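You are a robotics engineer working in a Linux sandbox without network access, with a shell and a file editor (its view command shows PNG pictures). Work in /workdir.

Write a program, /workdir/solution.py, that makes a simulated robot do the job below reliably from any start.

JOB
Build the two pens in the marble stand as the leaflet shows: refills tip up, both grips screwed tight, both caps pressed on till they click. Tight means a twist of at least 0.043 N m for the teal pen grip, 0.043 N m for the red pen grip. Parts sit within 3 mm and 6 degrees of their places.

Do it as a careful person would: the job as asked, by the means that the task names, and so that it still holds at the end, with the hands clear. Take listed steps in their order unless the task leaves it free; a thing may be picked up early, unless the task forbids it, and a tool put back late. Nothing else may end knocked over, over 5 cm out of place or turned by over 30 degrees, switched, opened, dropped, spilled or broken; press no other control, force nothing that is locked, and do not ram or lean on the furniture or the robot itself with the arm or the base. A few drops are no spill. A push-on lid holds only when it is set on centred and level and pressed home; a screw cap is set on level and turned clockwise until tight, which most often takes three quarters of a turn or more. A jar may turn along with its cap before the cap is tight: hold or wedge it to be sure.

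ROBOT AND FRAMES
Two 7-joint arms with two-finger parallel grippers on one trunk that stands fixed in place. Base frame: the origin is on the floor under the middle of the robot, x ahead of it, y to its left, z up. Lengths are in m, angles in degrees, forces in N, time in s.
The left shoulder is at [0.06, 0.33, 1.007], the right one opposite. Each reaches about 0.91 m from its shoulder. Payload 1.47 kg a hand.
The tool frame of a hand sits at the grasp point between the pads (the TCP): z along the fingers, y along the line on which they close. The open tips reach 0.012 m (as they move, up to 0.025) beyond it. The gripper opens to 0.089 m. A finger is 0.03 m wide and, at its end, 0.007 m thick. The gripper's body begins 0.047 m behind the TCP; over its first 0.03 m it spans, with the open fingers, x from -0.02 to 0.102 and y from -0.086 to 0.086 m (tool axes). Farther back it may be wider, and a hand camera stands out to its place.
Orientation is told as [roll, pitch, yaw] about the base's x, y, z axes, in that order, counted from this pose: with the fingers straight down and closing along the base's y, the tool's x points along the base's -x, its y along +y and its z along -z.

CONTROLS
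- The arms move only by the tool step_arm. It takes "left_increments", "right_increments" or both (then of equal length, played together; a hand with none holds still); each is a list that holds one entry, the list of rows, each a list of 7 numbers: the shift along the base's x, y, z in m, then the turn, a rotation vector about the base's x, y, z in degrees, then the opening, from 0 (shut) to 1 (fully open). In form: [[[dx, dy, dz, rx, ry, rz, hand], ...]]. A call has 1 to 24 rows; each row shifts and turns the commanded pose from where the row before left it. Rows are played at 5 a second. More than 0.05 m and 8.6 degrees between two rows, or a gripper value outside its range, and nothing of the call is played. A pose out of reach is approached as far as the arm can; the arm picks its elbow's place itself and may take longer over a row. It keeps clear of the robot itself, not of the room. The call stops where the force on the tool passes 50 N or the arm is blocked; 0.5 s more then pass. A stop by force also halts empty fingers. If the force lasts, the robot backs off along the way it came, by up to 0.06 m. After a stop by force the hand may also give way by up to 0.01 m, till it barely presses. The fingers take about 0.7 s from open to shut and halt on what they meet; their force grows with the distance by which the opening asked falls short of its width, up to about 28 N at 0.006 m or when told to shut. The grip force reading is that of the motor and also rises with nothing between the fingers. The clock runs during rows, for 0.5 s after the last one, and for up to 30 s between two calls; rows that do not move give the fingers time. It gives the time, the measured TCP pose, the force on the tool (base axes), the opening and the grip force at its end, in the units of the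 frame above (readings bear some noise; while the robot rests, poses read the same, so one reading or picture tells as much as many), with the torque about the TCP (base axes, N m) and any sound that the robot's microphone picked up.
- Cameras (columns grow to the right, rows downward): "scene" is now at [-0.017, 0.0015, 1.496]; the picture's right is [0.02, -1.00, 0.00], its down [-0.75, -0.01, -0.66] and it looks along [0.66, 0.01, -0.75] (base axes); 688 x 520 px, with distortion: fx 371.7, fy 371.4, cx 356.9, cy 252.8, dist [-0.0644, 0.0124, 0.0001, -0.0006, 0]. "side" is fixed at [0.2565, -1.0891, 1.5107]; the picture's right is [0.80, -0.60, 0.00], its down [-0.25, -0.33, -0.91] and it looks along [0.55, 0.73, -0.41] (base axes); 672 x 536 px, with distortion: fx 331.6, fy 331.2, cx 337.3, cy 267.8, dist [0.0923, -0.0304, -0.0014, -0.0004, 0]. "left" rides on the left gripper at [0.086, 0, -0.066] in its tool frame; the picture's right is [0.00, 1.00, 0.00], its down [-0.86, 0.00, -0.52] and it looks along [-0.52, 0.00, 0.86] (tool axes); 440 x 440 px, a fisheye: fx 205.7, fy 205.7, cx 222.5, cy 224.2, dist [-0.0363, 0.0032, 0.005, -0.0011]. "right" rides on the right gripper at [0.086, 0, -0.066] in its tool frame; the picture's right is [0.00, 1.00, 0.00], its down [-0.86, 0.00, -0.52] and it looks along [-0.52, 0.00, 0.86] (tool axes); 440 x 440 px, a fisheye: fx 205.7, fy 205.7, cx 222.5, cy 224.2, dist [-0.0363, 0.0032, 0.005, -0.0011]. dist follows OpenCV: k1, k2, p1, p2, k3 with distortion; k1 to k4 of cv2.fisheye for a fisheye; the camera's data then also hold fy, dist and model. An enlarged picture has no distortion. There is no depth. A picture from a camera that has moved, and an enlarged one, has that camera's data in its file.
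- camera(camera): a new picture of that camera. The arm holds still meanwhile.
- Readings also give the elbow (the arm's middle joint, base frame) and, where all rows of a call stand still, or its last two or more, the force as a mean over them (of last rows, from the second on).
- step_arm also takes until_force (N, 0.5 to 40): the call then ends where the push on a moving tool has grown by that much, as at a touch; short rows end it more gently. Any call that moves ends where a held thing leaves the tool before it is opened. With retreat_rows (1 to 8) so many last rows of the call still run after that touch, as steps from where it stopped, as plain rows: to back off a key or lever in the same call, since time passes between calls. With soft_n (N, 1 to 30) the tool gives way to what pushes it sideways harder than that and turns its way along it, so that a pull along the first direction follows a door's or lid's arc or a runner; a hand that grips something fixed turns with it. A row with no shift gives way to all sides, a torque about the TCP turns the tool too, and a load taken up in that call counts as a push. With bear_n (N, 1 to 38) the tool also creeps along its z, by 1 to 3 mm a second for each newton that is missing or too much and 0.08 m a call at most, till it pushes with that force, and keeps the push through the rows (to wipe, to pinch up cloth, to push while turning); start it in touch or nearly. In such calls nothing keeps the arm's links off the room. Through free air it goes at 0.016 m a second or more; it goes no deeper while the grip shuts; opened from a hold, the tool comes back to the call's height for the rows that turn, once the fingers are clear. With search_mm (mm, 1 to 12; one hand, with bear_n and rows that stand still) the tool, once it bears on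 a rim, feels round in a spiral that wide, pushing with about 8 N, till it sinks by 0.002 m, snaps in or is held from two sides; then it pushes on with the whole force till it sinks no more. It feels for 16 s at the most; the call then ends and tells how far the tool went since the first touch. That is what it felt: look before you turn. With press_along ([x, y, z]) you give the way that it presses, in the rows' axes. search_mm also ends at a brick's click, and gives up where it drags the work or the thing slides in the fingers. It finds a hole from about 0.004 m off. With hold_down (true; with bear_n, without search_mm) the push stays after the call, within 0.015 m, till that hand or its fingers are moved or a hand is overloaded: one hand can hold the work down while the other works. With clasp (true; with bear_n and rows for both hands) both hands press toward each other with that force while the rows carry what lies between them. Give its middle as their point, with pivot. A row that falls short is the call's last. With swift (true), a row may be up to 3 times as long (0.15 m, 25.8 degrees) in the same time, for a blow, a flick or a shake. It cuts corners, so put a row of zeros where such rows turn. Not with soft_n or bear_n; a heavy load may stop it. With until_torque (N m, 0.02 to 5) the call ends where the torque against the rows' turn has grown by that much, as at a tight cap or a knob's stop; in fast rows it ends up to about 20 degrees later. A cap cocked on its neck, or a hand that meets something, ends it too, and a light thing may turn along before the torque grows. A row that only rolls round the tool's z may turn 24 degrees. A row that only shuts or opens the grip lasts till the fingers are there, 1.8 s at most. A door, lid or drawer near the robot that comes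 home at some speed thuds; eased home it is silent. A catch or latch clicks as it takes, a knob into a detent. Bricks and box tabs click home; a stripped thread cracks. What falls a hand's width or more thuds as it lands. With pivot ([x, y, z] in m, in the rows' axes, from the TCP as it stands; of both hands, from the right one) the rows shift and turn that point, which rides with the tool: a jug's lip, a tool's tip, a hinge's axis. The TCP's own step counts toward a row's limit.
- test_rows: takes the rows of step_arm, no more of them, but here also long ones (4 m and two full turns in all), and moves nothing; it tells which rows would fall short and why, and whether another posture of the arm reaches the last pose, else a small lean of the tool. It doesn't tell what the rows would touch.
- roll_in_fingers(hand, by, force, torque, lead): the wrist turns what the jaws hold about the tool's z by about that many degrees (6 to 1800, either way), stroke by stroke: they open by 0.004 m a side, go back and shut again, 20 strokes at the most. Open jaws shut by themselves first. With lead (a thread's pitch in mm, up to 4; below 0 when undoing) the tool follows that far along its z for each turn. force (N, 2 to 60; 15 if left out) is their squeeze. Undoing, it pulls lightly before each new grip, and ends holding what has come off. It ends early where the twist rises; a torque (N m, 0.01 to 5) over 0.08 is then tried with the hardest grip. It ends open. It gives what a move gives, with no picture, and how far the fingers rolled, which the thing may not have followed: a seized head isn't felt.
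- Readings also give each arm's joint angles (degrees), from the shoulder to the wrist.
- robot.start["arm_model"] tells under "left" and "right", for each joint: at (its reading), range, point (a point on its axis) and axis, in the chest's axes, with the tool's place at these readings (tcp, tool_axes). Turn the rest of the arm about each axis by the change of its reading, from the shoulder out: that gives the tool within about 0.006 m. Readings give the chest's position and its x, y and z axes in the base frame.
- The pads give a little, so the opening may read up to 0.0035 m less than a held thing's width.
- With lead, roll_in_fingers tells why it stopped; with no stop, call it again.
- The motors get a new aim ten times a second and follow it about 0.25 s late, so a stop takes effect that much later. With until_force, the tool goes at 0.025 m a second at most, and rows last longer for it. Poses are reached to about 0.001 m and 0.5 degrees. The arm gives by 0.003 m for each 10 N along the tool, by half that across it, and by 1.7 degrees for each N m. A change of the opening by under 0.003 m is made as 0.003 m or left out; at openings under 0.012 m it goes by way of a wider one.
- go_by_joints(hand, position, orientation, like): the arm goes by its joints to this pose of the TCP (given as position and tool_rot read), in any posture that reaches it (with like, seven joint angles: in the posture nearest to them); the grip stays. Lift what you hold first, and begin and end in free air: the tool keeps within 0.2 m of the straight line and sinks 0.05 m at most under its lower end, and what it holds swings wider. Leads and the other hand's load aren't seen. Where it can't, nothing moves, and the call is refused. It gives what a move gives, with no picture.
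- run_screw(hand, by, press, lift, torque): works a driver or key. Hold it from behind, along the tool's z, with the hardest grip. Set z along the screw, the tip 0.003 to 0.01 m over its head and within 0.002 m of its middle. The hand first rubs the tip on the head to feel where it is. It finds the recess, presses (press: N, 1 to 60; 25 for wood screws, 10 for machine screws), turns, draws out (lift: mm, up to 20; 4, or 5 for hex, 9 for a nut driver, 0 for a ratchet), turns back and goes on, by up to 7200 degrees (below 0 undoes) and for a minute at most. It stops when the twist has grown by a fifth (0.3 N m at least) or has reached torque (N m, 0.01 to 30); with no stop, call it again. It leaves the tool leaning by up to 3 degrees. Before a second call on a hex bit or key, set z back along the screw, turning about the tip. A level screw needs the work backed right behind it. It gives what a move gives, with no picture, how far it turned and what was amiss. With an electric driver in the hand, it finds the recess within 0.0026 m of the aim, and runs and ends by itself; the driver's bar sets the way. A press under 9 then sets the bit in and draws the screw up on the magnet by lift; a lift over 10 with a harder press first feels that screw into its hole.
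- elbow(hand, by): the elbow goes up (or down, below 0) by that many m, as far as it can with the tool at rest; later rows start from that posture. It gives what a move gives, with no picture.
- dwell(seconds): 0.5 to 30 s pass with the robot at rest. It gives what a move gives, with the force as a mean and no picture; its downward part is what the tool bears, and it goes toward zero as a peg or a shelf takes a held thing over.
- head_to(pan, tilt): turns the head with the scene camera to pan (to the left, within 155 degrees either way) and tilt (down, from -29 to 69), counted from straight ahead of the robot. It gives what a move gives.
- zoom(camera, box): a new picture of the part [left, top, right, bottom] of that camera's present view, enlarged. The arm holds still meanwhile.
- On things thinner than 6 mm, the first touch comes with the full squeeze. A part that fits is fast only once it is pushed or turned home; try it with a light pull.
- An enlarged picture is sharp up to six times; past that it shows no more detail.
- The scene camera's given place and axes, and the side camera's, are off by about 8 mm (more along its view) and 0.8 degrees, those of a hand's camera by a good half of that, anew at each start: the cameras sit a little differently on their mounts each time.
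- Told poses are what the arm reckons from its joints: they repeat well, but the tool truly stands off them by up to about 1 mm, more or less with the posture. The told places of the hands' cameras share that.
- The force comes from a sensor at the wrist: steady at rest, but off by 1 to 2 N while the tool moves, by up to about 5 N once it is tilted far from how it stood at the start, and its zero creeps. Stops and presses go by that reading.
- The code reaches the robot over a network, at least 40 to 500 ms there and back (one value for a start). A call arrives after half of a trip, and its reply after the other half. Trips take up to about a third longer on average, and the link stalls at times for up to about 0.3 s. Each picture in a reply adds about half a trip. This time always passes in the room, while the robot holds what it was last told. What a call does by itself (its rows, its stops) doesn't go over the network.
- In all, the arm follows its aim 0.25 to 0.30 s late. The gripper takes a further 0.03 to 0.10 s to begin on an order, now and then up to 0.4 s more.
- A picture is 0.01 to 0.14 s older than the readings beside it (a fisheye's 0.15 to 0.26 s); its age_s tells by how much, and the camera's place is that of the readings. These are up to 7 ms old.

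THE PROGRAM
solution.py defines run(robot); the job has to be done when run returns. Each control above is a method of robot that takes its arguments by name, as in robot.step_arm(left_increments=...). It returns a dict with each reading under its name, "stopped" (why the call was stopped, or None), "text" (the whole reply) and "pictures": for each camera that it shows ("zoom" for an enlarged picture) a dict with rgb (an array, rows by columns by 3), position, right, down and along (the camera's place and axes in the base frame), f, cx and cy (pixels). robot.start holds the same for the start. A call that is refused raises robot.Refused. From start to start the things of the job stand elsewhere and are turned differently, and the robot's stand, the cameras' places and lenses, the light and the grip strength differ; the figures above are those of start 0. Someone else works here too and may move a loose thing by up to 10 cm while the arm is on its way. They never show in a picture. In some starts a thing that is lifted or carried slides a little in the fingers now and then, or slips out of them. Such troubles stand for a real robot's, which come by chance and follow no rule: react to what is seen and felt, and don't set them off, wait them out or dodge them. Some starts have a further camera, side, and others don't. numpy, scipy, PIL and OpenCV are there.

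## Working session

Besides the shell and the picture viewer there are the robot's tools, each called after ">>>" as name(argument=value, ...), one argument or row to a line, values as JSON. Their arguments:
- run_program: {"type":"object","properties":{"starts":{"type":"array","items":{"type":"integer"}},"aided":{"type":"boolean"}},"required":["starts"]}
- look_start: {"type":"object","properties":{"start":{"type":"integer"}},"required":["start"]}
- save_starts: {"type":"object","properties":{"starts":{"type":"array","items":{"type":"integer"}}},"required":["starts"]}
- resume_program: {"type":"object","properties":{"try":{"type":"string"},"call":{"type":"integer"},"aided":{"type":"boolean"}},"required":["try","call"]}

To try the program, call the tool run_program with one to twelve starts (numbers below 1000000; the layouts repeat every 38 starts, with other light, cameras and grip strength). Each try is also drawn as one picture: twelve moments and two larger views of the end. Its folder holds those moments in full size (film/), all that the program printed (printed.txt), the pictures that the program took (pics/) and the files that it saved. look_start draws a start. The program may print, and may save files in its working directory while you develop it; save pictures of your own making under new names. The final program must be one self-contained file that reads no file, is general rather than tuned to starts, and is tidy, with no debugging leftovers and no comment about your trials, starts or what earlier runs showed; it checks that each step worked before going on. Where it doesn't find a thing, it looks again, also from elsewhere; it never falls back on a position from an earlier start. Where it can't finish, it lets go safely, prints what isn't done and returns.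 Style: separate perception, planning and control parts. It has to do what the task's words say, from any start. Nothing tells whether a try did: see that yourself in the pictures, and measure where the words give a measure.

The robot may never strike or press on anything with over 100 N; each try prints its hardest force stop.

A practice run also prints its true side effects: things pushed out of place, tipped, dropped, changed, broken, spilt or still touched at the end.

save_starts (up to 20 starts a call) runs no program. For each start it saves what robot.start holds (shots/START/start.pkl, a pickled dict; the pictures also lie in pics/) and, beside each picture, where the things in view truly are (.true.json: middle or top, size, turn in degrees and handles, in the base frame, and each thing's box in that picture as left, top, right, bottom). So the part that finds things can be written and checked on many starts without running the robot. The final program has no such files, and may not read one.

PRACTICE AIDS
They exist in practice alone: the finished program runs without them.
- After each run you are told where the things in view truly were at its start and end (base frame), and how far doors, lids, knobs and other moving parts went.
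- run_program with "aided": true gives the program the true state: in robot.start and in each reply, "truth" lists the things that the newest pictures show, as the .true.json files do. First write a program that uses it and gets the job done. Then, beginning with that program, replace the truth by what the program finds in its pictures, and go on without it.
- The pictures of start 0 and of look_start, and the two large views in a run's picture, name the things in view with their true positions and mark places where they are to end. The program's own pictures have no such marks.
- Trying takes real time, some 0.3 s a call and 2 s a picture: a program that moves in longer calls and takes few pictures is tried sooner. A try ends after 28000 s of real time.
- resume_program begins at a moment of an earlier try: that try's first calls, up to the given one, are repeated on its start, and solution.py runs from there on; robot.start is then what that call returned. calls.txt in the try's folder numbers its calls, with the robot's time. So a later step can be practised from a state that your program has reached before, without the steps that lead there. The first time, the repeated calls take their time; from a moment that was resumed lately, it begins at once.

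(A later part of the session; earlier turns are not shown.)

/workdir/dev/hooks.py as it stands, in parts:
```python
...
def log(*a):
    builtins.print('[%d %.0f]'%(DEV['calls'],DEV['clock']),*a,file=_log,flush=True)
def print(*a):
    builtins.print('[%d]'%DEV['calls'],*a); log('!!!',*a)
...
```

```bash
cd /workdir; cat src/30_vision.py; cat dev/inject.py dev/hooks.py dev/resume.sh dev/stop.py dev/lg.sh
```

```text
# ======================================================================================
# Perception: pictures and the fitting of shapes to their edges
# ======================================================================================

def sample(image, pixels):
    """Bilinear samples of an image at pixels of any leading shape; zero outside."""
    flat = np.asarray(pixels, np.float32).reshape(-1, 2)
    padded = np.zeros((-(-len(flat) // 1024) * 1024, 2), np.float32)
    padded[:len(flat)] = flat
    values = cv2.remap(image, padded.reshape(-1, 1024, 2), None, cv2.INTER_LINEAR)
    return values.reshape(len(padded), -1)[:len(flat)].reshape(*np.shape(pixels)[:-1], -1)


class View:
    """An undistorted picture from a hand camera, with the camera's and the tool's poses."""

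    def __init__(self, rgb, f, centre, camera, tool, opening):
        self.rgb, self.f, self.centre = rgb.astype(np.float32), f, np.array(centre)
        self.camera, self.tool, self.opening = camera, tool, opening
        self.size = np.array(rgb.shape[1::-1])
        self._slopes = {}

    def project(self, points):
        local = (points - self.camera.p) @ self.camera.R
        return self.centre + self.f * local[..., :2] / np.maximum(local[..., 2:], 1e-3)

    def at_height(self, pixels, height):
        plane = (np.asarray(pixels, float) - self.centre) / self.f
        rays = np.concatenate([plane, np.ones_like(plane[..., :1])], -1) @ self.camera.R.T
        return self.camera.p + rays * (height - self.camera.p[2]) / rays[..., 2:]

    def pixel_size(self, point):
        return float((point - self.camera.p) @ self.camera.axis / self.f)

    @cached_property
    def tints(self):
        """For each colour that matters, how much each pixel has it, from 0 to 1."""
        smooth = cv2.GaussianBlur(self.rgb, (0, 0), 0.8)
        r, g, b = np.moveaxis(smooth / (smooth.max(axis=2, keepdims=True) + 12), 2, 0)
        return {'teal': ramp(np.minimum(g, b) - r - 0.6 * abs(g - b), 0.15, 0.35),
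                'red': ramp(r - np.maximum(g, b) - 1.2 * np.maximum(g - b, 0), 0.12, 0.32),
                'blue': ramp(b - np.maximum(r, g) - np.maximum(g - r, 0), 0.08, 0.22),
                'gold': ramp(np.minimum(r, g) - b, 0.15, 0.40),
                'wood': ramp(np.minimum(r - g, g - b), 0.03, 0.08) * ramp(g, 0.5, 0.6)}

    def slopes(self, blur):
        """Colour gradients along columns and rows, scaled so that a step reads as its height."""
        if blur not in self._slopes:
            smooth = cv2.GaussianBlur(np.sqrt(self.rgb + 4), (0, 0), blur)
            gain = 2.5 * np.hypot(blur, 1.0) / 8
            self._slopes[blur] = [gain * cv2.Sobel(smooth, cv2.CV_32F, *d) for d in ((1, 0), (0, 1))]
        return self._slopes[blur]

    def contrast(self, pixels, normals, blur):
        """Colour steps across and along the edges that have these normals."""
        return steps_across(*(sample(slope, pixels) for slope in self.slopes(blur)), normals)

    def normals(self, points, tangents):
        along = unit(self.project(points + 1e-4 * tangents) - self.project(points))
        return along[..., ::-1] * [1, -1]

    def shows(self, points, solids=()):
        """Which points lie in the picture, hidden neither by the hand nor by (shape, pose)s."""
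        pixels = self.project(points)
        seen = np.all((pixels > 3) & (pixels < self.size - 4), axis=-1)
        toward_eye = unit(self.camera.p - points)[:, None]
        steps = np.r_[np.arange(0.0006, 0.012, 0.0006), np.arange(0.012, 0.14, 0.002)]
        rays = points[:, None] + steps[:, None] * toward_eye
        for shape, pose in solids:
            local = pose.inverse(rays)
            near = np.all((local > shape.skin.min(axis=0)) & (local < shape.skin.max(axis=0)), axis=-1)
            near[near] = shape.contains(local[near])
            seen &= ~near.any(axis=1)
        steps = np.arange(0.04, 0.17, 0.003)
        before = steps < np.linalg.norm(points - self.camera.p, axis=-1)[:, None] + 0.001
        rays = self.tool.inverse(self.camera.p - steps[:, None] * toward_eye)
        gaps = box_distances(rays, gripper_boxes(self.opening)[:7])
        return seen & ~((gaps.min(axis=-1) < 0.0008) & before).any(axis=1)


def steps_across(gx, gy, normals):
    nx, ny = (normals[..., k:k + 1].astype(np.float32) for k in (0, 1))
    return np.linalg.norm(gx * nx + gy * ny, axis=-1), np.linalg.norm(gy * nx - gx * ny, axis=-1)


def edge_merit(across, along):
    """From 0 to 1: how clearly there is an edge that runs the expected way."""
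    return np.maximum(across - 1.5 * along, 0) / (across + 1.0)


@dataclass(frozen=True)
class Freedom:
    """A way in which a pose is uncertain: a shift along, or a turn about, a direction."""
    direction: np.ndarray
    span: float             # how far to search, to both sides; zero leaves it to the refinement
    sigma: float            # the expected error
    pivot: np.ndarray = None


def shifts(span, sigma=None):
    return [Freedom(d, span, sigma or span) for d in (EX, EY)]


def along_sight(view, point, span, sigma):
    return Freedom(unit(point - view.camera.p), span, sigma)


def displace(points, freedoms, amounts):
    """Points moved by rows of amounts, one for each freedom: turns first, then shifts."""
    amounts = np.atleast_2d(amounts)
    moved = np.broadcast_to(points, (len(amounts),) + points.shape)
    shift = np.zeros((len(amounts), 3))
    for freedom, amount in zip(freedoms, amounts.T):
        if freedom.pivot is None:
            shift += np.outer(amount, freedom.direction)
        elif amount.any():
            rotations = turn(np.outer(amount, freedom.direction))
            moved = freedom.pivot + (moved - freedom.pivot) @ rotations.transpose(0, 2, 1)
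    return moved + shift[:, None]


def displaced_pose(pose, freedoms, amounts):
    frame = displace(pose(np.vstack([np.zeros(3), np.eye(3)])), freedoms, amounts)[0]
    return Pose(frame[0], (frame[1:] - frame[0]).T)


@dataclass
class Fit:
    pose: Pose
    quality: float          # the share of the expected edges that were found
    matches: list           # for each view: (view, points in the shape's frame, pixels, normals)


def visible_edges(view, shape, pose, solids):
    points, tangents = shape.edges(pose.inverse(view.camera.p), max(0.0006, 2 * view.pixel_size(pose.p)))
    points, tangents = pose(points), tangents @ pose.R.T
    seen = view.shows(points, [(shape, pose), *solids])
    return points[seen], view.normals(points[seen], tangents[seen])


def visible_paint(view, shape, pose, colour, solids):
    bands = [(tint, pose(points)) for tint, points in shape.paint(pose.inverse(view.camera.p), colour)]
    seen = [(tint, points[view.shows(points, solids)]) for tint, points in bands if tint]
    return [(tint, points) for tint, points in seen if len(points)]


def tint_of(views, shape, pose, colour, solids=()):
    """From 0 to 1: how well the worst of a part's coloured bands shows its colour."""
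    values = {}
    for view in views:
        for tint, points in visible_paint(view, shape, pose, colour, solids):
            values.setdefault(tint, []).extend(sample(view.tints[tint], view.project(points)))
    return float(min(map(np.mean, values.values()), default=0.0 if shape.painted else 1.0))


def search_grid(views, points, freedoms):
    """A grid over the freedoms' spans, and its pitch in pixels."""
    moves = [max(np.linalg.norm(view.project(displace(points, [f], [f.span])[0]) - view.project(points), axis=1).max()
                 for view in views) for f in freedoms]
    pitch = 2.0
    while np.prod([2 * np.round(move / pitch) + 1 for move in moves]) > 9000:
        pitch += 0.5
    counts = [int(np.round(move / pitch)) for move in moves]
    axes = [np.arange(-count, count + 1) * f.span / max(count, 1) for f, count in zip(freedoms, counts)]
    return np.array(list(itertools.product(*axes))), pitch


def search_pose(views, shape, guess, freedoms, solids, colour):
    """The best pose on a grid over the freedoms' spans, and the grid's pitch in pixels."""
    edges = [(view, *visible_edges(view, shape, guess, solids)) for view in views]
    edges = [(view, points[::1 + len(points) // 120], normals[::1 + len(points) // 120])
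             for view, points, normals in edges if len(points) >= 8]
    if not edges:
        return guess, 3.0
    grid, pitch = search_grid([view for view, _, _ in edges], edges[0][1], freedoms)
    scores = -0.01 * ((grid / [f.sigma for f in freedoms]) ** 2).sum(axis=1)
    for view, points, normals in edges:
        paint = visible_paint(view, shape, guess, colour, solids) if colour else ()
        for first in range(0, len(grid), 2000):
            chunk = slice(first, first + 2000)
            pixels = view.project(displace(points, freedoms, grid[chunk]))
            scores[chunk] += edge_merit(*view.contrast(pixels, normals, max(1.2, 0.5 * pitch))).mean(axis=1)
            for tint, painted in paint:
                pixels = view.project(displace(painted, freedoms, grid[chunk]))
                scores[chunk] += 0.4 / len(paint) * sample(view.tints[tint], pixels).mean(axis=(1, 2))
    return displaced_pose(guess, freedoms, grid[np.argmax(scores)]), pitch


def match_edges(view, points, normals, reach):
    """For each edge point the pixel of a clear step within reach, and whether there is one."""
    offsets = np.arange(-reach - 1, reach + 1.01, 0.5)
    pixels = view.project(points)
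    across, along = view.contrast(pixels[:, None] + offsets[:, None] * normals[:, None], normals[:, None], 1.0)
    middle = across[:, 1:-1]
    peaks = (middle >= across[:, :-2]) & (middle > across[:, 2:]) & (middle > 1.5 * along[:, 1:-1]) & (middle > 0.45)
    merit = peaks * np.sqrt(middle) * np.exp(-0.5 * (offsets[1:-1] / reach) ** 2)
    best, rows = merit.argmax(axis=1), np.arange(len(points))
    before, peak, after = (across[rows, best + k] for k in range(3))
    refined = offsets[best + 1] + 0.25 * (before - after) / np.minimum(before - 2 * peak + after, -1e-6)
    found = merit[rows, best] > 0
    return pixels + np.where(found, refined, 0)[:, None] * normals, found


def fit_shape(views, shape, guess, freedoms, solids=(), colour=None):
    """Fits a shape's edges to the views: a grid search, then a robust refinement."""
    pose, pitch = search_pose(views, shape, guess, freedoms, solids, colour)
    sigmas = np.array([f.sigma for f in freedoms])
    so_far = np.zeros(len(freedoms))
    fit = Fit(pose, 0.0, [])
    for reach in (pitch + 1.5, 2.5, 2.0):
        matches, expected = [], 0
        for view in views:
            points, normals = visible_edges(view, shape, pose, solids)
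            expected += len(points)
            if len(points):
                pixels, found = match_edges(view, points, normals, reach)
                matches.append((view, points[found], pixels[found], normals[found]))
        if sum(len(match[1]) for match in matches) < 12:
            return Fit(pose, 0.0, [])
        here = [f if f.pivot is None else replace(f, pivot=pose(guess.inverse(f.pivot))) for f in freedoms]

        def misses(x):
            return np.vstack([(view.project(displace(points, here, x * sigmas)[0]) - pixels) * normals
                              for view, points, pixels, normals in matches]).sum(axis=1)

        def residuals(x):
            miss = misses(x)
            return np.r_[miss / (1 + miss ** 2) ** 0.25, 3 * (x + so_far)]

        x = least_squares(residuals, np.zeros(len(freedoms)), max_nfev=10).x
        local = [(view, pose.inverse(points), pixels, normals) for view, points, pixels, normals in matches]
        pose, so_far = displaced_pose(pose, here, x * sigmas), so_far + x
        fit = Fit(pose, float((abs(misses(x)) < 1.5).sum() / max(expected, 24)), local)
    return fit


def calibrate_camera(fits, felt=None):
    """Solves for the camera's offset on its mount from views of fixed things at one height.

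    fits holds one list of Fits for each thing, all made with the same, uncorrected mount;
    felt is the things' height, if a touch has told it.
    Gives the correction in the camera's frame, the things' places and the scatter in pixels."""
    def unpack(x):
        places = [np.r_[x[7 + 2 * k:9 + 2 * k], x[6]] * 0.001 + start for k, start in enumerate(starts)]
        return Pose(x[:3] * 0.001, turn(x[3:6])), places

    def residuals(x):
        correction, places = unpack(x)
        rows = []
        for place, thing in zip(places, fits):
            for fit in thing:
                view, points, pixels, normals = fit.matches[0]
                local = (view.camera @ correction).inverse(Pose(place, fit.pose.R)(points))
                miss = ((view.centre + view.f * local[:, :2] / local[:, 2:] - pixels) * normals).sum(axis=1)
                common = normals @ np.linalg.lstsq(normals, miss, rcond=None)[0]
                rows.append((miss - common + 0.12 * common) / np.sqrt(len(miss)) / 0.15)
        return np.concatenate(rows + [x[:3] / 8, x[3:6] / 0.6, x[6:7] / (0.1 if felt else 100)])

    height = felt or np.mean([fit.pose.p[2] for thing in fits for fit in thing])
    starts = [np.r_[np.mean([fit.pose.p[:2] for fit in thing], axis=0), height] for thing in fits]
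    solution = least_squares(residuals, np.zeros(7 + 2 * len(fits)))
    return (*unpack(solution.x), float(np.sqrt(2 * solution.cost / sum(map(len, fits)))))

# ---- practice only: let a part fall on the way, to exercise the recovery ----
INJECT=dict(kinds=('cap',),stop=None)
_travel=Workshop.travel
def _travel2(self,hand,goal,opening=None):
    if 'rng' not in DEV:
        DEV['rng']=np.random.default_rng(int(abs(hand.correction.p).sum()*1e9)%100000); DEV['todo']={k:(0 if k=='grip' else int(DEV['rng'].integers(2))) for k in INJECT['kinds']}; DEV['seen']={}
    load=self.load
    if load and load.hand is hand and DEV.get('lining') and load.part.kind.name in DEV['todo']:
        name=load.part.kind.name
        if sum(self.scene.has(load.part.kind,c) for c in COLOURS)==DEV['todo'][name]:
            del DEV['todo'][name]
            up,across,down=route(self.scene,hand.arm,hand.aim,goal,hand.asked,self.outline(hand))
            way=up+across[1:]; k=int(DEV['rng'].integers(1,len(way)))
            hand.play(hand.cut(way[1:k+1],0.04)); hand.asked=load.width+0.01; hand.play(hand.cut(way[k:k+3]+way[k:k+3][-1:]*2,0.04)); hand.grip(0)
            log('INJECTED',name,mm((way[k]@load.held).p))
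            raise Trouble('injected drop')
    return _travel(self,hand,goal,opening)
Workshop.travel=_travel2
_line_up=Job.line_up
def _line_up2(self,colour):
    DEV['lining']=True
    try: return _line_up(self,colour)
    finally: DEV['lining']=False
Job.line_up=_line_up2
_init3=Job.__init__
def _init4(self,robot):
    _init3(self,robot)
    if INJECT['stop']: self.steps=self.steps[:[str(s) for s in self.steps].index(INJECT['stop'])]
Job.__init__=_init4

# ---- development hooks (never part of the final file) ----
import pickle, time, traceback, builtins
DEV={'n':0,'truth':{},'calls':0,'clock':0,'fits':[]}
_log=open('log.txt','w')
def log(*a):
    builtins.print('[%d %.0f]'%(DEV['calls'],DEV['clock']),*a,file=_log,flush=True)
def print(*a):
    builtins.print('[%d]'%DEV['calls'],*a); log('!!!',*a)
def mm(v): return (np.asarray(v)*1000).round(1).tolist()
def _shape_name(shape):
    return next((k for k,v in globals().items() if v is shape and k.isupper()),'shape')
_fit_shape=fit_shape
def fit_shape(views,shape,guess,freedoms,solids=(),colour=None):
    fit=_fit_shape(views,shape,guess,freedoms,solids,colour)
    DEV['n']+=1
    tags=[getattr(v,'tag','o') for v in views]
    log('  fit%d'%DEV['n'],_shape_name(shape),'q%.2f'%fit.quality,mm(fit.pose.p),'d',mm(fit.pose.p-guess.p),'ax',np.degrees(fit.pose.axis).round(1).tolist(),'yaw %.1f'%fit.pose.yaw,tags)
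    P=lambda p:(p.p,p.R)
    DEV['fits'].append(dict(n=DEV['n'],tags=tags,shape=_shape_name(shape),guess=P(guess),pose=P(fit.pose),q=fit.quality,colour=colour,
        free=[(f.direction,f.span,f.sigma,f.pivot) for f in freedoms],solids=[(_shape_name(s),P(p)) for s,p in solids]))
    return fit
_look=Hand.look
def _look2(self,points,margin=0.012):
    v=_look(self,points,margin); v.tag=DEV['calls']
    DEV.setdefault('views',{})[v.tag]=dict(f=v.f,c=v.centre,cp=v.camera.p,cR=v.camera.R,tp=v.tool.p,tR=v.tool.R,op=v.opening,side=self.side,truth=DEV['truth'])
    return v
Hand.look=_look2
_call=Link.call
def _call2(self,control,**a):
    DEV['calls']+=1
    try: r=_call(self,control,**a)
    except Trouble as e: log('   refused',str(e)[:200]); raise
    DEV['clock']=r.get('clock',DEV['clock'])
    if r.get('truth'): DEV['truth']=r['truth']
    extra={k:v for k,v in r.items() if k not in('text','pictures','truth','clock','taken') and not k.startswith(('left','right','chest','head','stopped in')) and v}
    if 'stopped' in extra: extra['stopped']=extra['stopped'][:110]
    if control!='zoom':
        s='left' if ('left_increments' in a or a.get('hand')=='left') else 'right'
        log('   .',s[0],control if control!='step_arm' else len(a[s+'_increments'][0]),{k:v for k,v in a.items() if 'incr' not in k and k not in('like','position','orientation','hand')} or '',mm(r[s+'_position']),'F',r[s+'_contact_force'],'T',r[s+'_torque'],'op',r[s+'_opening'],'q',[round(q) for q in r[s+'_joint angles']],extra or '')
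    return r
Link.call=_call2
def _traced(owner,name,after=None):
    f=getattr(owner,name) if owner else globals()[name]
    def g(*a,**k):
        if owner: log('>>',name,*[x if isinstance(x,str) else getattr(x,'name',None) or getattr(x,'side','') for x in a[1:]])
        r=f(*a,**k)
        if after: log('<<',name,after(r,*a))
        return r
    if owner: setattr(owner,name,g)
    else: globals()[name]=g
def _true(word): return [(t['name'],mm(t['centre']),t.get('yaw'),t.get('tilt')) for t in DEV['truth'] if word in t['name'] and 'rack' not in t['name']]
def _parts(scene): return '\n'+'\n'.join('      %s %s %s ax %s'%(p.colour,p.kind.name,mm(p.middle),p.pose.axis.round(2)) for p in scene.loose)+'\n      '+str([(n,mm(p.p),round(p.yaw,1)) for n in('stand','leaflet','rack','board') for p in[getattr(scene,n)] if p])
for _n in ('fit','screw','press','insert','recover','reach_for','turn_clip','put_aside'): _traced(Job,_n)
for _n in ('approach','take','put_down'): _traced(Workshop,_n)
_traced(Workshop,'feel_height',lambda r,s,h,p:(r and round(r*1000,2),mm(p)))
_traced(None,'still_possible',lambda r,*a:r)
_traced(Workshop,'calibrate',lambda r,s,h:(mm(h.correction.p),turn_vector(h.correction.R).round(2).tolist(),mm(r.p),round(r.yaw,2)))
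_traced(None,'calibrate_camera',lambda r,*a:(mm(r[1]),round(r[2],2),list(map(len,a[0]))))
_traced(None,'survey',lambda r,scene,*a:_parts(scene))
_traced(None,'plan_pick',lambda r,*a:r and (r.side,'tilt',round(angle_between(r.held.axis,-UP)),'held',mm(r.held.p),'gap',r.gap,'az',round(heading(r.tool.R[:,0]))))
_traced(None,'plan_sweep',lambda r,*a:(r.side,r.tilt,round(r.low),round(r.high)))
_traced(None,'refind',lambda r,v,s,part,span:(r and mm(r.at(part.kind.shape.length/2)),sorted(_true(part.kind.name),key=lambda t:np.linalg.norm(np.array(t[1])/1000-part.middle))[:1]))
_traced(None,'find_in_hand',lambda r,v,kind,g,s:(r and mm(r.at(kind.shape.length/2)),'guess',mm(g.at(kind.shape.length/2)),sorted(_true(kind.name),key=lambda t:np.linalg.norm(np.array(t[1])/1000-g.p))[:1]))
_traced(None,'find_on_pen',lambda r,v,s,c,kind:(r and round((r-kind.seat)*1000,2),[t for t in _true(kind.name)+(_true('barrel') if kind is GRIPS else []) if apart(np.array(t[1])/1000,s.in_pen(c,0).p)<.02]))
_traced(None,'plan_touch',lambda r,*a:(r[0],round(angle_between(r[1].axis,-UP))))
_traced(None,'plan_shift',lambda r,*a:r[0] and (r[0].side,r[0].width,mm(r[1].p)))
_traced(None,'find_clip',lambda r,v,cap,c:(round(r,1),_true(c+' pen cap')))
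_run=run
def run(robot):
    try: _run(robot)
    except Exception:
        log(traceback.format_exc()); builtins.print(traceback.format_exc()[-900:])
    pickle.dump(dict(views=DEV.get('views'),fits=DEV['fits'],states=DEV.get('states')),open('dev.pkl','wb'))
    builtins.print('clock',DEV['clock'],'calls',DEV['calls'])
_steps_left=Job.steps_left
def _state(job):
    P=lambda p:p and (p.p.tolist(),p.R.tolist()); PP=lambda q:(KINDS.index(q.kind),q.colour,P(q.pose)); s=job.scene
    return dict(calls=DEV['calls'],fix={n:P(getattr(s,n)) for n in('stand','leaflet','rack','board')},loose=[PP(q) for q in s.loose],pens={c:[PP(q) for q in s.pens[c]] for c in COLOURS},
      hands={k:(P(h.aim),h.asked,P(h.correction),h.offset.tolist(),{a:(v if a!='rgb' else None) for a,v in h.lens.items() if a in('f','cx','cy','dist','rgb')}) for k,h in job.shop.hands.items()},done=[str(x) for x in job.done],start=DEV['start'])
def _steps_left2(self):
    if not self.shop.load and self.scene.stand and DEV.get('saved')!=DEV['calls']:
        DEV['saved']=DEV['calls']; DEV.setdefault('states',{})[DEV['calls']]=_state(self)
    return _steps_left(self)
Job.steps_left=_steps_left2
RESUME=None
_init=Job.__init__
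def _init2(self,robot):
    J=lambda x:{k:J(v) for k,v in x.items()} if isinstance(x,dict) else np.asarray(x).tolist()
    if not RESUME:
        DEV['start']={k:J(robot.start[k]) for k in('arm_model','chest position','chest axes')}
        return _init(self,robot)
    R=RESUME; DEV['calls']=R['calls']; DEV['start']=R['start']; P=lambda p:p and Pose(np.array(p[0]),np.array(p[1])); PP=lambda q:Part(KINDS[q[0]],q[1],P(q[2]))
    robot.start.update(R['start']); robot.start['pictures']={k:dict(h[4],rgb=np.zeros((440,440,3))) for k,h in R['hands'].items()}
    _init(self,robot); s=self.scene
    for n,p in R['fix'].items(): setattr(s,n,P(p))
    s.loose=[PP(q) for q in R['loose']]; s.pens={c:[PP(q) for q in R['pens'][c]] for c in COLOURS}
    for k,h in self.shop.hands.items():
        e=R['hands'][k]; h.aim,h.asked,h.correction,h.offset=P(e[0]),e[1],P(e[2]),np.array(e[3])
    self.done={x for x in self.steps if str(x) in R['done']}
    self.prepare=lambda:None
    first=[R.get('skip_survey',True)]; rec=self.recover
    def recover(*a):
        if first[0]: first[0]=False
        else: rec(*a)
    self.recover=recover
Job.__init__=_init2
#!/bin/bash
# resume.sh RUN [CALL] [extra]: lists saved states, or builds a dev solution that resumes at CALL
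cd /workdir
python3 - "$@" <<'PY'
import pickle,sys,numpy as np
S=pickle.load(open('/workdir/runs/%s/dev.pkl'%sys.argv[1],'rb'))['states']
if len(sys.argv)<3: print({k:len(v['done']) for k,v in S.items()})
else: open('/workdir/dev/_resume.py','w').write('from numpy import array\nRESUME='+repr(S[int(sys.argv[2])])+'\n')
PY
[ -n "$2" ] && dev/build.sh dev dev/_resume.py $3

if RESUME: RESUME['skip_survey']=False
_init5=Job.__init__
def _init6(self,robot):
    _init5(self,robot)
    self.steps=[s for s in self.steps if s in self.done]+self.steps_left()[:1]
Job.__init__=_init6
#!/bin/bash
# lg.sh RUN FROM TO [grep -v pattern]
awk -v a=$2 -v b=$3 '{n=substr($1,2)+0; if ($1 ~ /^\[/) keep=(n>=a && n<=b); if (keep) print}' /workdir/runs/$1/log.txt | grep -v "${4:-XXXX}" | sed 's/ T \[[^]]*\]//; s/np.float64//g; s/stopped in row//; s/the force on the tool changed by as much as was asked.*/FORCE/; s/, /,/g' | cut -c1-${W:-210}
```

```bash
cd /workdir; cat > dev/a40.py <<'E'
import re,sys,glob
for d in sorted(glob.glob('runs/02[5-9]_*')+glob.glob('runs/03*_*')):
    try: L=open(d+'/log.txt').read().split('\n')
    except: continue
    cal=[float(m.group(1)) for l in L[:400] for m in [re.search(r'<< feel_height \((?:np.float64\()?([\d.]+)',l)] if m][:2]
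    out=[]
    for i,l in enumerate(L):
        if '>> press' in l:
            f=[];h='';side='';tilt='';F=0
            for m in L[i+1:]:
                if '>> press' in m or '>> fit' in m or '>> recover' in m or '>> turn' in m: break
                r=re.search(r'<< feel_height \((?:np.float64\()?([\d.]+|None)',m)
                if r: f.append(r.group(1))
                if 'heard' in m: h='*'
                r=re.search(r"<< plan_touch \('(\w)\w+', (\d+)",m)
                if r and not side: side=r.group(1)+r.group(2)
            out.append(side+':'+'>'.join(f)+h)
    if out: print(d[5:],cal,out[:5])
E
python3 dev/a40.py | cut -c1-220
```

```text
026_start106 [] [':*', ':*']
026_start107 [] [':*', ':*']
026_start111 [] [':*', ':*']
026_start113 [] [':*', ':*']
026_start76 [] [':*', ':*']
026_start80 [] [':*', ':*']
026_start82 [] [':*', ':*']
026_start86 [] [':*', ':*']
026_start91 [] [':*', ':', ':', ':', ':']
026_start99 [] [':*', ':*']
027_start153 [781.24, 779.79] ['l8:896.46>895.06*', 'r15:896.51>895.11*']
027_start158 [780.39, 779.49] ['l22:895.84>894.54*', 'r22:895.64>894.34*']
027_start161 [780.29, 780.24] ['r8:896.11>894.81*', 'r0:896.06>894.86*']
027_start164 [780.44, 779.94] ['l0:896.0>894.9*', 'l0:896.2>895.2*']
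027_start165 [779.84, 780.04] ['l0:896.04>894.64*', 'r8:895.69>894.29*']
027_start166 [781.44, 780.14] ['l0:896.6>895.3*', 'r0:896.38>895.28*']
027_start168 [780.04, 779.74] ['l0:895.8>894.5*', 'r8:895.64>894.74*']
027_start169 [779.69, 780.04] ['r0:895.56>894.46*', 'r0:895.46>894.46*']
027_start172 [779.99, 781.19] ['l22:896.59>895.29*', 'r22:896.39>895.39*']
027_start173 [779.99, 779.99] ['l15:895.69>894.49*', 'r15:895.78>894.58*']
027_start179 [780.24, 778.94] ['l0:895.19>893.89*', 'r8:895.29>893.99*']
027_start184 [780.54, 780.64] ['l0:896.1>895.1*', 'r0:896.28>895.08*']
033_start219 [781.99, 780.44] ['r15:896.76>895.56*', 'r8:896.76>895.66*']
033_start223 [779.84, 779.69] ['l8:895.91>894.41*', 'r15:895.56>894.36*']
033_start224 [779.24, 779.79] ['l8:895.37>894.17*']
033_start225 [779.39, 780.79] ['l15:896.69>895.69*', 'l15:895.59>895.29', 'l15:895.39>895.59', 'l15:895.49>895.39', 'l15:895.39>895.39']
033_start226 [779.54, 780.64] ['l0:897.8>896.9*', 'l0:896.7>896.6', 'l0:896.5>896.7', 'l0:896.9>896.7', 'l0:896.5>896.8']
033_start227 [780.09, 780.14] ['r15:895.85>894.55*']
033_start229 [781.04, 780.09] ['l8:896.32>894.92*']
033_start234 [779.49, 780.09] ['l22:895.48>894.58*']
033_start238 [780.19, 780.34] ['r0:896.27>894.97*']
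033_start244 [780.64, 780.44] ['l0:896.34>895.34*', 'r8:896.29>895.09*']
033_start259 [780.29, 779.44] ['r15:895.51>894.11*']
033_start260 [780.44, 779.84] ['l0:895.94>894.84*', 'r0:896.34>895.14*']
```

```bash
cd /workdir; grep -n ">> press" runs/033_start226/log.txt | head -3; n=$(grep ">> press" runs/033_start226/log.txt | head -1 | sed 's/\[\([0-9]*\) .*/\1/'); W=200 dev/lg.sh 033_start226 $n $((n+32)) | head -50
```

```text
635:[410 719] >> press cap teal
708:[441 756] >> press cap teal
791:[482 820] >> press cap teal
[410 719]   fit164 CAP q0.67 [621.1,79.7,848.2] d [0.8,-0.3,0.1] ax [0.0,0.0,57.3] yaw 0.0 [410]
[410 719]   fit165 CLIP q0.88 [621.1,79.7,848.2] d [0.0,0.0,0.0] ax [0.0,0.0,57.3] yaw -179.2 [410]
[410 719] << find_clip (-179.2,[('teal pen cap',[619.0,79.0,872.0],-90.0,0)])
[410 719] >> press cap teal
[410 719] << plan_touch ('left',0)
[411 722]    . l 7  [620.3,78.8,946.2] F [-0.1,-0.2,-0.2] op 0.0348 q [-132,-34,146,79,19,73,-12] 
[412 723]    . l 3  [620.3,79.0,945.6] F [-0.1,-0.1,0.2] op 0.0348 q [-132,-34,146,80,19,73,-12] 
[413 723]   fit166 CAP q0.71 [619.9,79.4,848.7] d [-0.5,-0.7,0.6] ax [0.0,0.0,57.3] yaw 0.0 [413]
[414 724]    . l 2  [620.4,79.0,945.7] F [0.0,-0.1,0.4] op 0.0 q [-132,-34,146,80,19,73,-12] 
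[414 724] >> feel_height left 
[414 724] << plan_touch ('left',0)
[415 726]    . l 2  [619.6,78.7,926.7] F [-0.3,0.0,0.3] op 0.0 q [-131,-35,146,82,20,70,-12] 
[416 728]    . l 13 {'until_force': 2} [620.0,78.7,921.5] F [-0.2,0.2,1.0] op 0.0 q [-131,-35,145,82,21,70,-12] {'stopped': ' 10 (left hand): FORCE
[416 728] << feel_height ((897.8),[619.9,79.4,896.7])
[417 729]    . l 4  [620.5,78.5,921.4] F [-0.4,0.2,3.6] op 0.0 q [-131,-35,145,82,21,69,-12] 
[418 731]    . l 4  [620.2,79.2,921.3] F [-0.3,0.1,7.0] op 0.0 q [-130,-35,145,83,21,69,-12] 
[419 732]    . l 4  [620.4,78.6,921.2] F [-0.4,0.3,9.4] op 0.0 q [-130,-35,145,83,21,69,-12] 
[420 734]    . l 4  [620.9,78.6,921.2] F [-0.7,0.4,11.8] op 0.0 q [-130,-35,145,83,21,69,-12] 
[421 735]    . l 4  [620.9,78.3,921.2] F [-0.8,0.3,14.3] op 0.0 q [-130,-35,145,83,21,68,-12] 
[422 736]    . l 4  [620.6,78.6,921.0] F [-0.4,0.2,17.8] op 0.0 q [-130,-34,145,84,21,68,-13] 
[423 738]    . l 4  [620.1,78.4,920.9] F [-0.2,0.3,20.1] op 0.0 q [-130,-34,145,84,21,68,-13] 
[424 739]    . l 4  [620.4,78.3,920.7] F [-0.8,0.7,22.8] op 0.0 q [-130,-34,145,84,21,68,-13] 
[425 741]    . l 4  [620.7,78.7,920.0] F [-0.9,0.6,25.8] op 0.0 q [-130,-34,145,84,21,68,-13] {'heard': 'snap'}
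[426 742]    . l 5  [620.2,78.5,922.1] F [-0.2,0.1,0.2] op 0.0 q [-130,-35,144,82,22,70,-13] 
[426 742] >> feel_height left 
[426 742] << plan_touch ('left',0)
[427 744]    . l 2  [620.1,78.3,927.5] F [-0.1,0.1,0.0] op 0.0 q [-130,-35,144,81,22,71,-13] 
[428 744]    . l 2  [619.8,79.6,926.1] F [-0.3,0.1,0.2] op 0.0 q [-129,-35,144,82,21,70,-12] 
[429 747]    . l 13 {'until_force': 2} [619.7,79.4,920.6] F [-0.1,0.2,0.7] op 0.0 q [-129,-35,143,83,21,69,-12] {'stopped': ' 9 (left hand): FORCE
[429 747] << feel_height ((896.9),[619.9,79.4,896.7])
[429 747] !!! Trouble with getting the teal pen's cap pressed on: it did not click home.
[429 747] >> recover  
[430 748]    . l 2  [619.6,79.3,921.0] F [0.0,0.1,2.0] op 0.012 q [-129,-35,143,82,21,69,-12] 
[431 752]    . l 13  [549.3,255.0,1038.6] F [-0.3,0.3,0.4] op 0.012 q [-123,15,136,122,-15,51,11] 
[432 754]    . r 11  [551.2,-184.1,1121.0] F [0.4,-1.8,-0.6] op 0.0308 q [17,-7,0,105,0,64,0] 
[433 756]    . r 5  [550.4,-184.6,1040.8] F [0.8,-1.3,-0.8] op 0.0308 q [17,-7,0,118,0,51,0] 
[437 756]   fit167 STAND q0.95 [622.1,33.2,740.1] d [1.7,-1.8,0.0] ax [0.0,0.0,57.3] yaw 0.0 ['o']
[437 756]   fit168 STAND q1.00 [621.9,35.5,740.1] d [1.5,0.5,0.0] ax [0.0,0.0,57.3] yaw 0.0 ['o']
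[437 756]   fit169 LEAFLET q0.82 [695.8,42.2,740.1] d [-9.6,-12.9,0.0] ax [0.0,0.0,57.3] yaw 2.0 ['o','o']
[437 756]   fit170 RACK q0.28 [540.9,248.1,740.1] d [-9.1,4.2,0.0] ax [0.0,0.0,57.3] yaw -71.0 ['o','o']
[437 756]   fit171 RACK q0.95 [560.4,247.7,740.1] d [10.4,3.8,0.0] ax [0.0,0.0,57.3] yaw 19.2 ['o','o']
[437 756]   fit172 RACK q0.16 [543.7,-124.6,740.1] d [-17.1,3.0,0.0] ax [0.0,0.0,57.3] yaw -4.7 ['o','o']
[437 756]   fit173 RACK q0.35 [553.7,-144.0,740.1] d [-7.2,-16.4,0.0] ax [0.0,0.0,57.3] yaw 90.0 ['o','o']
[437 756]   fit174 RACK q0.18 [540.8,-124.2,740.1] d [-19.0,15.5,0.0] ax [0.0,0.0,57.3] yaw -4.8 ['o','o']
[437 756]   fit175 RACK q0.42 [553.3,-158.1,740.1] d [-6.6,-18.4,0.0] ax [0.0,0.0,57.3] yaw 85.9 ['o','o']
[437 756]   fit176 BOARD q0.68 [558.0,-139.5,740.1] d [-0.6,4.1,0.0] ax [0.0,0.0,57.3] yaw -4.2 ['o','o']
[437 756]   fit177 BOARD q0.38 [550.9,-137.2,740.1] d [-7.7,6.5,0.0] ax [0.0,0.0,57.3] yaw 85.7 ['o','o']
[437 756]   fit178 BOARD q0.67 [558.0,-139.6,740.1] d [0.3,-1.1,0.0] ax [0.0,0.0,57.3] yaw -4.2 ['o','o']
[437 756]   fit179 BOARD q0.38 [550.9,-137.2,740.1] d [-6.8,1.3,0.0] ax [0.0,0.0,57.3] yaw 85.7 ['o','o']
[439 756]   fit180 BARREL q0.15 [603.0,292.0,746.1] d [-0.7,1.7,0.0] ax [0.0,0.0,57.3] yaw 19.2 [438]
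```

```bash
cd /workdir; for d in runs/02[3-7]_* runs/033_*; do [ -f $d/log.txt ] && grep -H '!!! Trouble' $d/log.txt | grep -v injected | sed 's/runs\///; s/\/log.txt//; s/Trouble with getting the//' | awk '{k=$0; sub(/\[[0-9]+ [0-9]+\]/,"",k); if(!(k in s)){s[k]=1; print}}'; done | cut -c1-150 | head -70
```

```text
025_start40:[486 991] !!!  teal pen's cap put in place: it does not go in.
026_start107:[111 244] !!!  red pen's ring put in place: the ring is not where it was.
026_start107:[440 954] !!!  red pen's cap put in place: the right hand did not arrive: stopped in row 7 (right hand): the held thing left the tool; th
026_start111:[382 869] !!!  teal pen's cap put in place: the left hand did not arrive: it fell short.
026_start113:[337 652] !!!  teal pen's cap put in place: the hand cannot bring it to the pen.
026_start113:[362 708] !!!  teal pen's cap put in place: the right hand did not arrive: stopped in row 19 (right hand): the held thing left the tool; 
026_start122:[199 382] !!!  teal pen's grip put in place: it is not seen in its place.
026_start122:[245 454] !!!  teal pen's grip put in place: the part was not found.
026_start122:[374 670] !!!  teal pen's grip put in place: the grip is not where it was.
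026_start77:[281 521] !!!  red pen's grip put in place: it is not seen in its place.
026_start77:[326 592] !!!  red pen's grip put in place: the part was not found.
026_start77:[412 714] !!!  red pen's grip put in place: no hand can get at the part.
026_start91:[502 1003] !!!  red pen's cap pressed on: the cap is not seen on the pen.
027_start153:[410 805] !!!  teal pen's cap put in place: the left hand did not arrive: stopped in row 20 (left hand): the held thing left the tool; th
027_start164:[206 431] !!!  red pen's refill put in place: the right hand did not arrive: stopped in row 15 (right hand): the held thing left the tool
027_start164:[247 513] !!!  red pen's refill put in place: the fingers met something beside the refill.
027_start165:[150 295] !!!  red pen's ring put in place: the ring is not where it was.
027_start166:[124 203] !!!  teal pen's ring put in place: the ring is not where it was.
027_start166:[175 273] !!!  red pen's ring put in place: no hand can get at the part.
027_start169:[138 252] !!!  red pen's ring put in place: no hand can get at the part.
027_start169:[462 848] !!!  red pen's cap put in place: the left hand did not arrive: stopped in row 9 (left hand): the held thing left the tool; the 
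027_start184:[362 659] !!!  teal pen's cap put in place: the cap is not where it was.
033_start219:[148 278] !!!  red pen's ring put in place: no hand can get at the part.
033_start224:[298 501] !!!  red pen's grip screwed tight: the grip is not seen on the pen.
033_start224:[531 910] !!!  red pen's cap put in place: the part was not found.
033_start225:[509 1161] !!!  teal pen's cap pressed on: it did not click home.
033_start226:[429 747] !!!  teal pen's cap pressed on: it did not click home.
033_start227:[147 245] !!!  red pen's ring put in place: the ring is not where it was.
033_start227:[592 945] !!!  red pen's cap put in place: no hand can get at the part.
033_start229:[123 236] !!!  teal pen's ring put in place: the ring is not where it was.
033_start229:[172 321] !!!  red pen's ring put in place: no hand can get at the part.
033_start229:[544 1110] !!!  red pen's cap put in place: no hand can get at the part.
033_start234:[576 1250] !!!  red pen's cap put in place: the pen is not where it was.
033_start238:[456 756] !!!  red pen's cap put in place: no hand can get at the part.
033_start259:[489 1022] !!!  red pen's cap put in place: no hand can get at the part.
033_start260:[361 659] !!!  teal pen's cap put in place: the cap is not where it was.
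033_start260:[502 917] !!!  red pen's cap put in place: the cap is not where it was.
```

```bash
cd /workdir; grep -H INJECTED runs/033_*/log.txt | sed 's/runs\///; s/\/log.txt//'
```

```text
033_start219:[559 1056] INJECTED cap [721.9, -110.1, 936.2]
033_start223:[468 905] INJECTED cap [696.3, -19.4, 925.1]
033_start224:[493 858] INJECTED cap [707.0, 45.9, 924.7]
033_start227:[571 916] INJECTED cap [710.3, -113.2, 924.8]
033_start229:[521 1070] INJECTED cap [711.8, -18.6, 925.3]
033_start234:[519 1121] INJECTED cap [740.1, -80.3, 925.1]
033_start238:[434 724] INJECTED cap [673.4, -109.2, 923.5]
033_start244:[463 805] INJECTED cap [651.3, 3.9, 925.8]
033_start259:[466 977] INJECTED cap [724.9, -109.2, 926.8]
033_start260:[477 878] INJECTED cap [607.7, -66.1, 925.4]
```

```bash
cd /workdir; cat > dev/a41.py <<'E'
import re,sys,glob,pickle,numpy as np
for d in sorted(glob.glob('runs/02[678]_*')+glob.glob('runs/033_*')):
    try: L=open(d+'/log.txt').read().split('\n'); D=pickle.load(open(d+'/dev.pkl','rb'))
    except Exception as e: continue
    V=D['views']; cur=''
    for i,l in enumerate(L):
        m=re.search(r'>> fit (\w+) (\w+)',l)
        if m: cur=(m.group(1),m.group(2))
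        if 'INJECTED' in l or ('!!!' in l and 'left the tool' in l):
            n=int(l[1:].split()[0]); kind,col=cur
            if kind!='cap': continue
            pos=re.search(r'\[([-\d.]+), ([-\d.]+), ([-\d.]+)\]',l if 'INJ' in l else L[i-1]); pos=np.array([float(x) for x in pos.groups()])
            T=[t for k in sorted(V) if n<k<n+16 for t in V[k]['truth']]
            st=[t for t in T if 'stand' in t['name']]; c=[t for t in T if t['name']==col+' pen cap']
            s=np.array(st[0]['centre'])*1000
            e=np.array(c[-1]['centre'])*1000 if c else None
            print(d[5:],'inj' if 'INJ' in l else 'REAL',col,'stand',s[:2].round(),'at',(pos-s)[:2].round(),round(pos[2]),'->',e is not None and ((e-s)[:2].round(),round(e[2])), e is not None and round(np.hypot(*(e-pos)[:2])))
E
python3 dev/a41.py | cut -c1-200
```

```text
026_start107 REAL red stand [720. -65.] at [-137. -156.] 801 -> (array([-135., -145.]), 748) 11
026_start113 REAL teal stand [720. -65.] at [-120.  -55.] 894 -> (array([-128.,   26.]), 748) 82
027_start153 REAL teal stand [718.  35.] at [-112.  -40.] 957 -> (array([-158.,  131.]), 748) 177
027_start169 REAL red stand [ 670. -115.] at [-187.   70.] 955 -> (array([-67.,   4.]), 748) 136
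033_start219 inj red stand [720. -65.] at [  2. -45.] 936 -> (array([  57., -147.]), 748) 116
033_start223 inj red stand [720.  35.] at [-24. -54.] 925 -> (array([  33., -198.]), 748) 154
033_start224 inj red stand [720.  85.] at [-13. -39.] 925 -> (array([ 203., -230.]), 748) 288
033_start227 inj red stand [720. -65.] at [-10. -48.] 925 -> (array([ 68., -11.]), 748) 86
033_start229 inj red stand [720.  35.] at [ -8. -54.] 925 -> (array([ 71., -38.]), 748) 81
033_start234 inj red stand [768. -16.] at [-28. -64.] 925 -> (array([-72., -18.]), 748) 64
033_start238 inj red stand [670. -65.] at [  3. -44.] 924 -> (array([53., 64.]), 748) 119
033_start244 inj red stand [670.  35.] at [-19. -31.] 926 -> (array([  53., -120.]), 748) 114
033_start259 inj red stand [720. -65.] at [  5. -44.] 927 -> (array([50., 31.]), 748) 88
033_start260 inj red stand [620. -15.] at [-12. -51.] 925 -> (array([  16., -128.]), 750) 82
```

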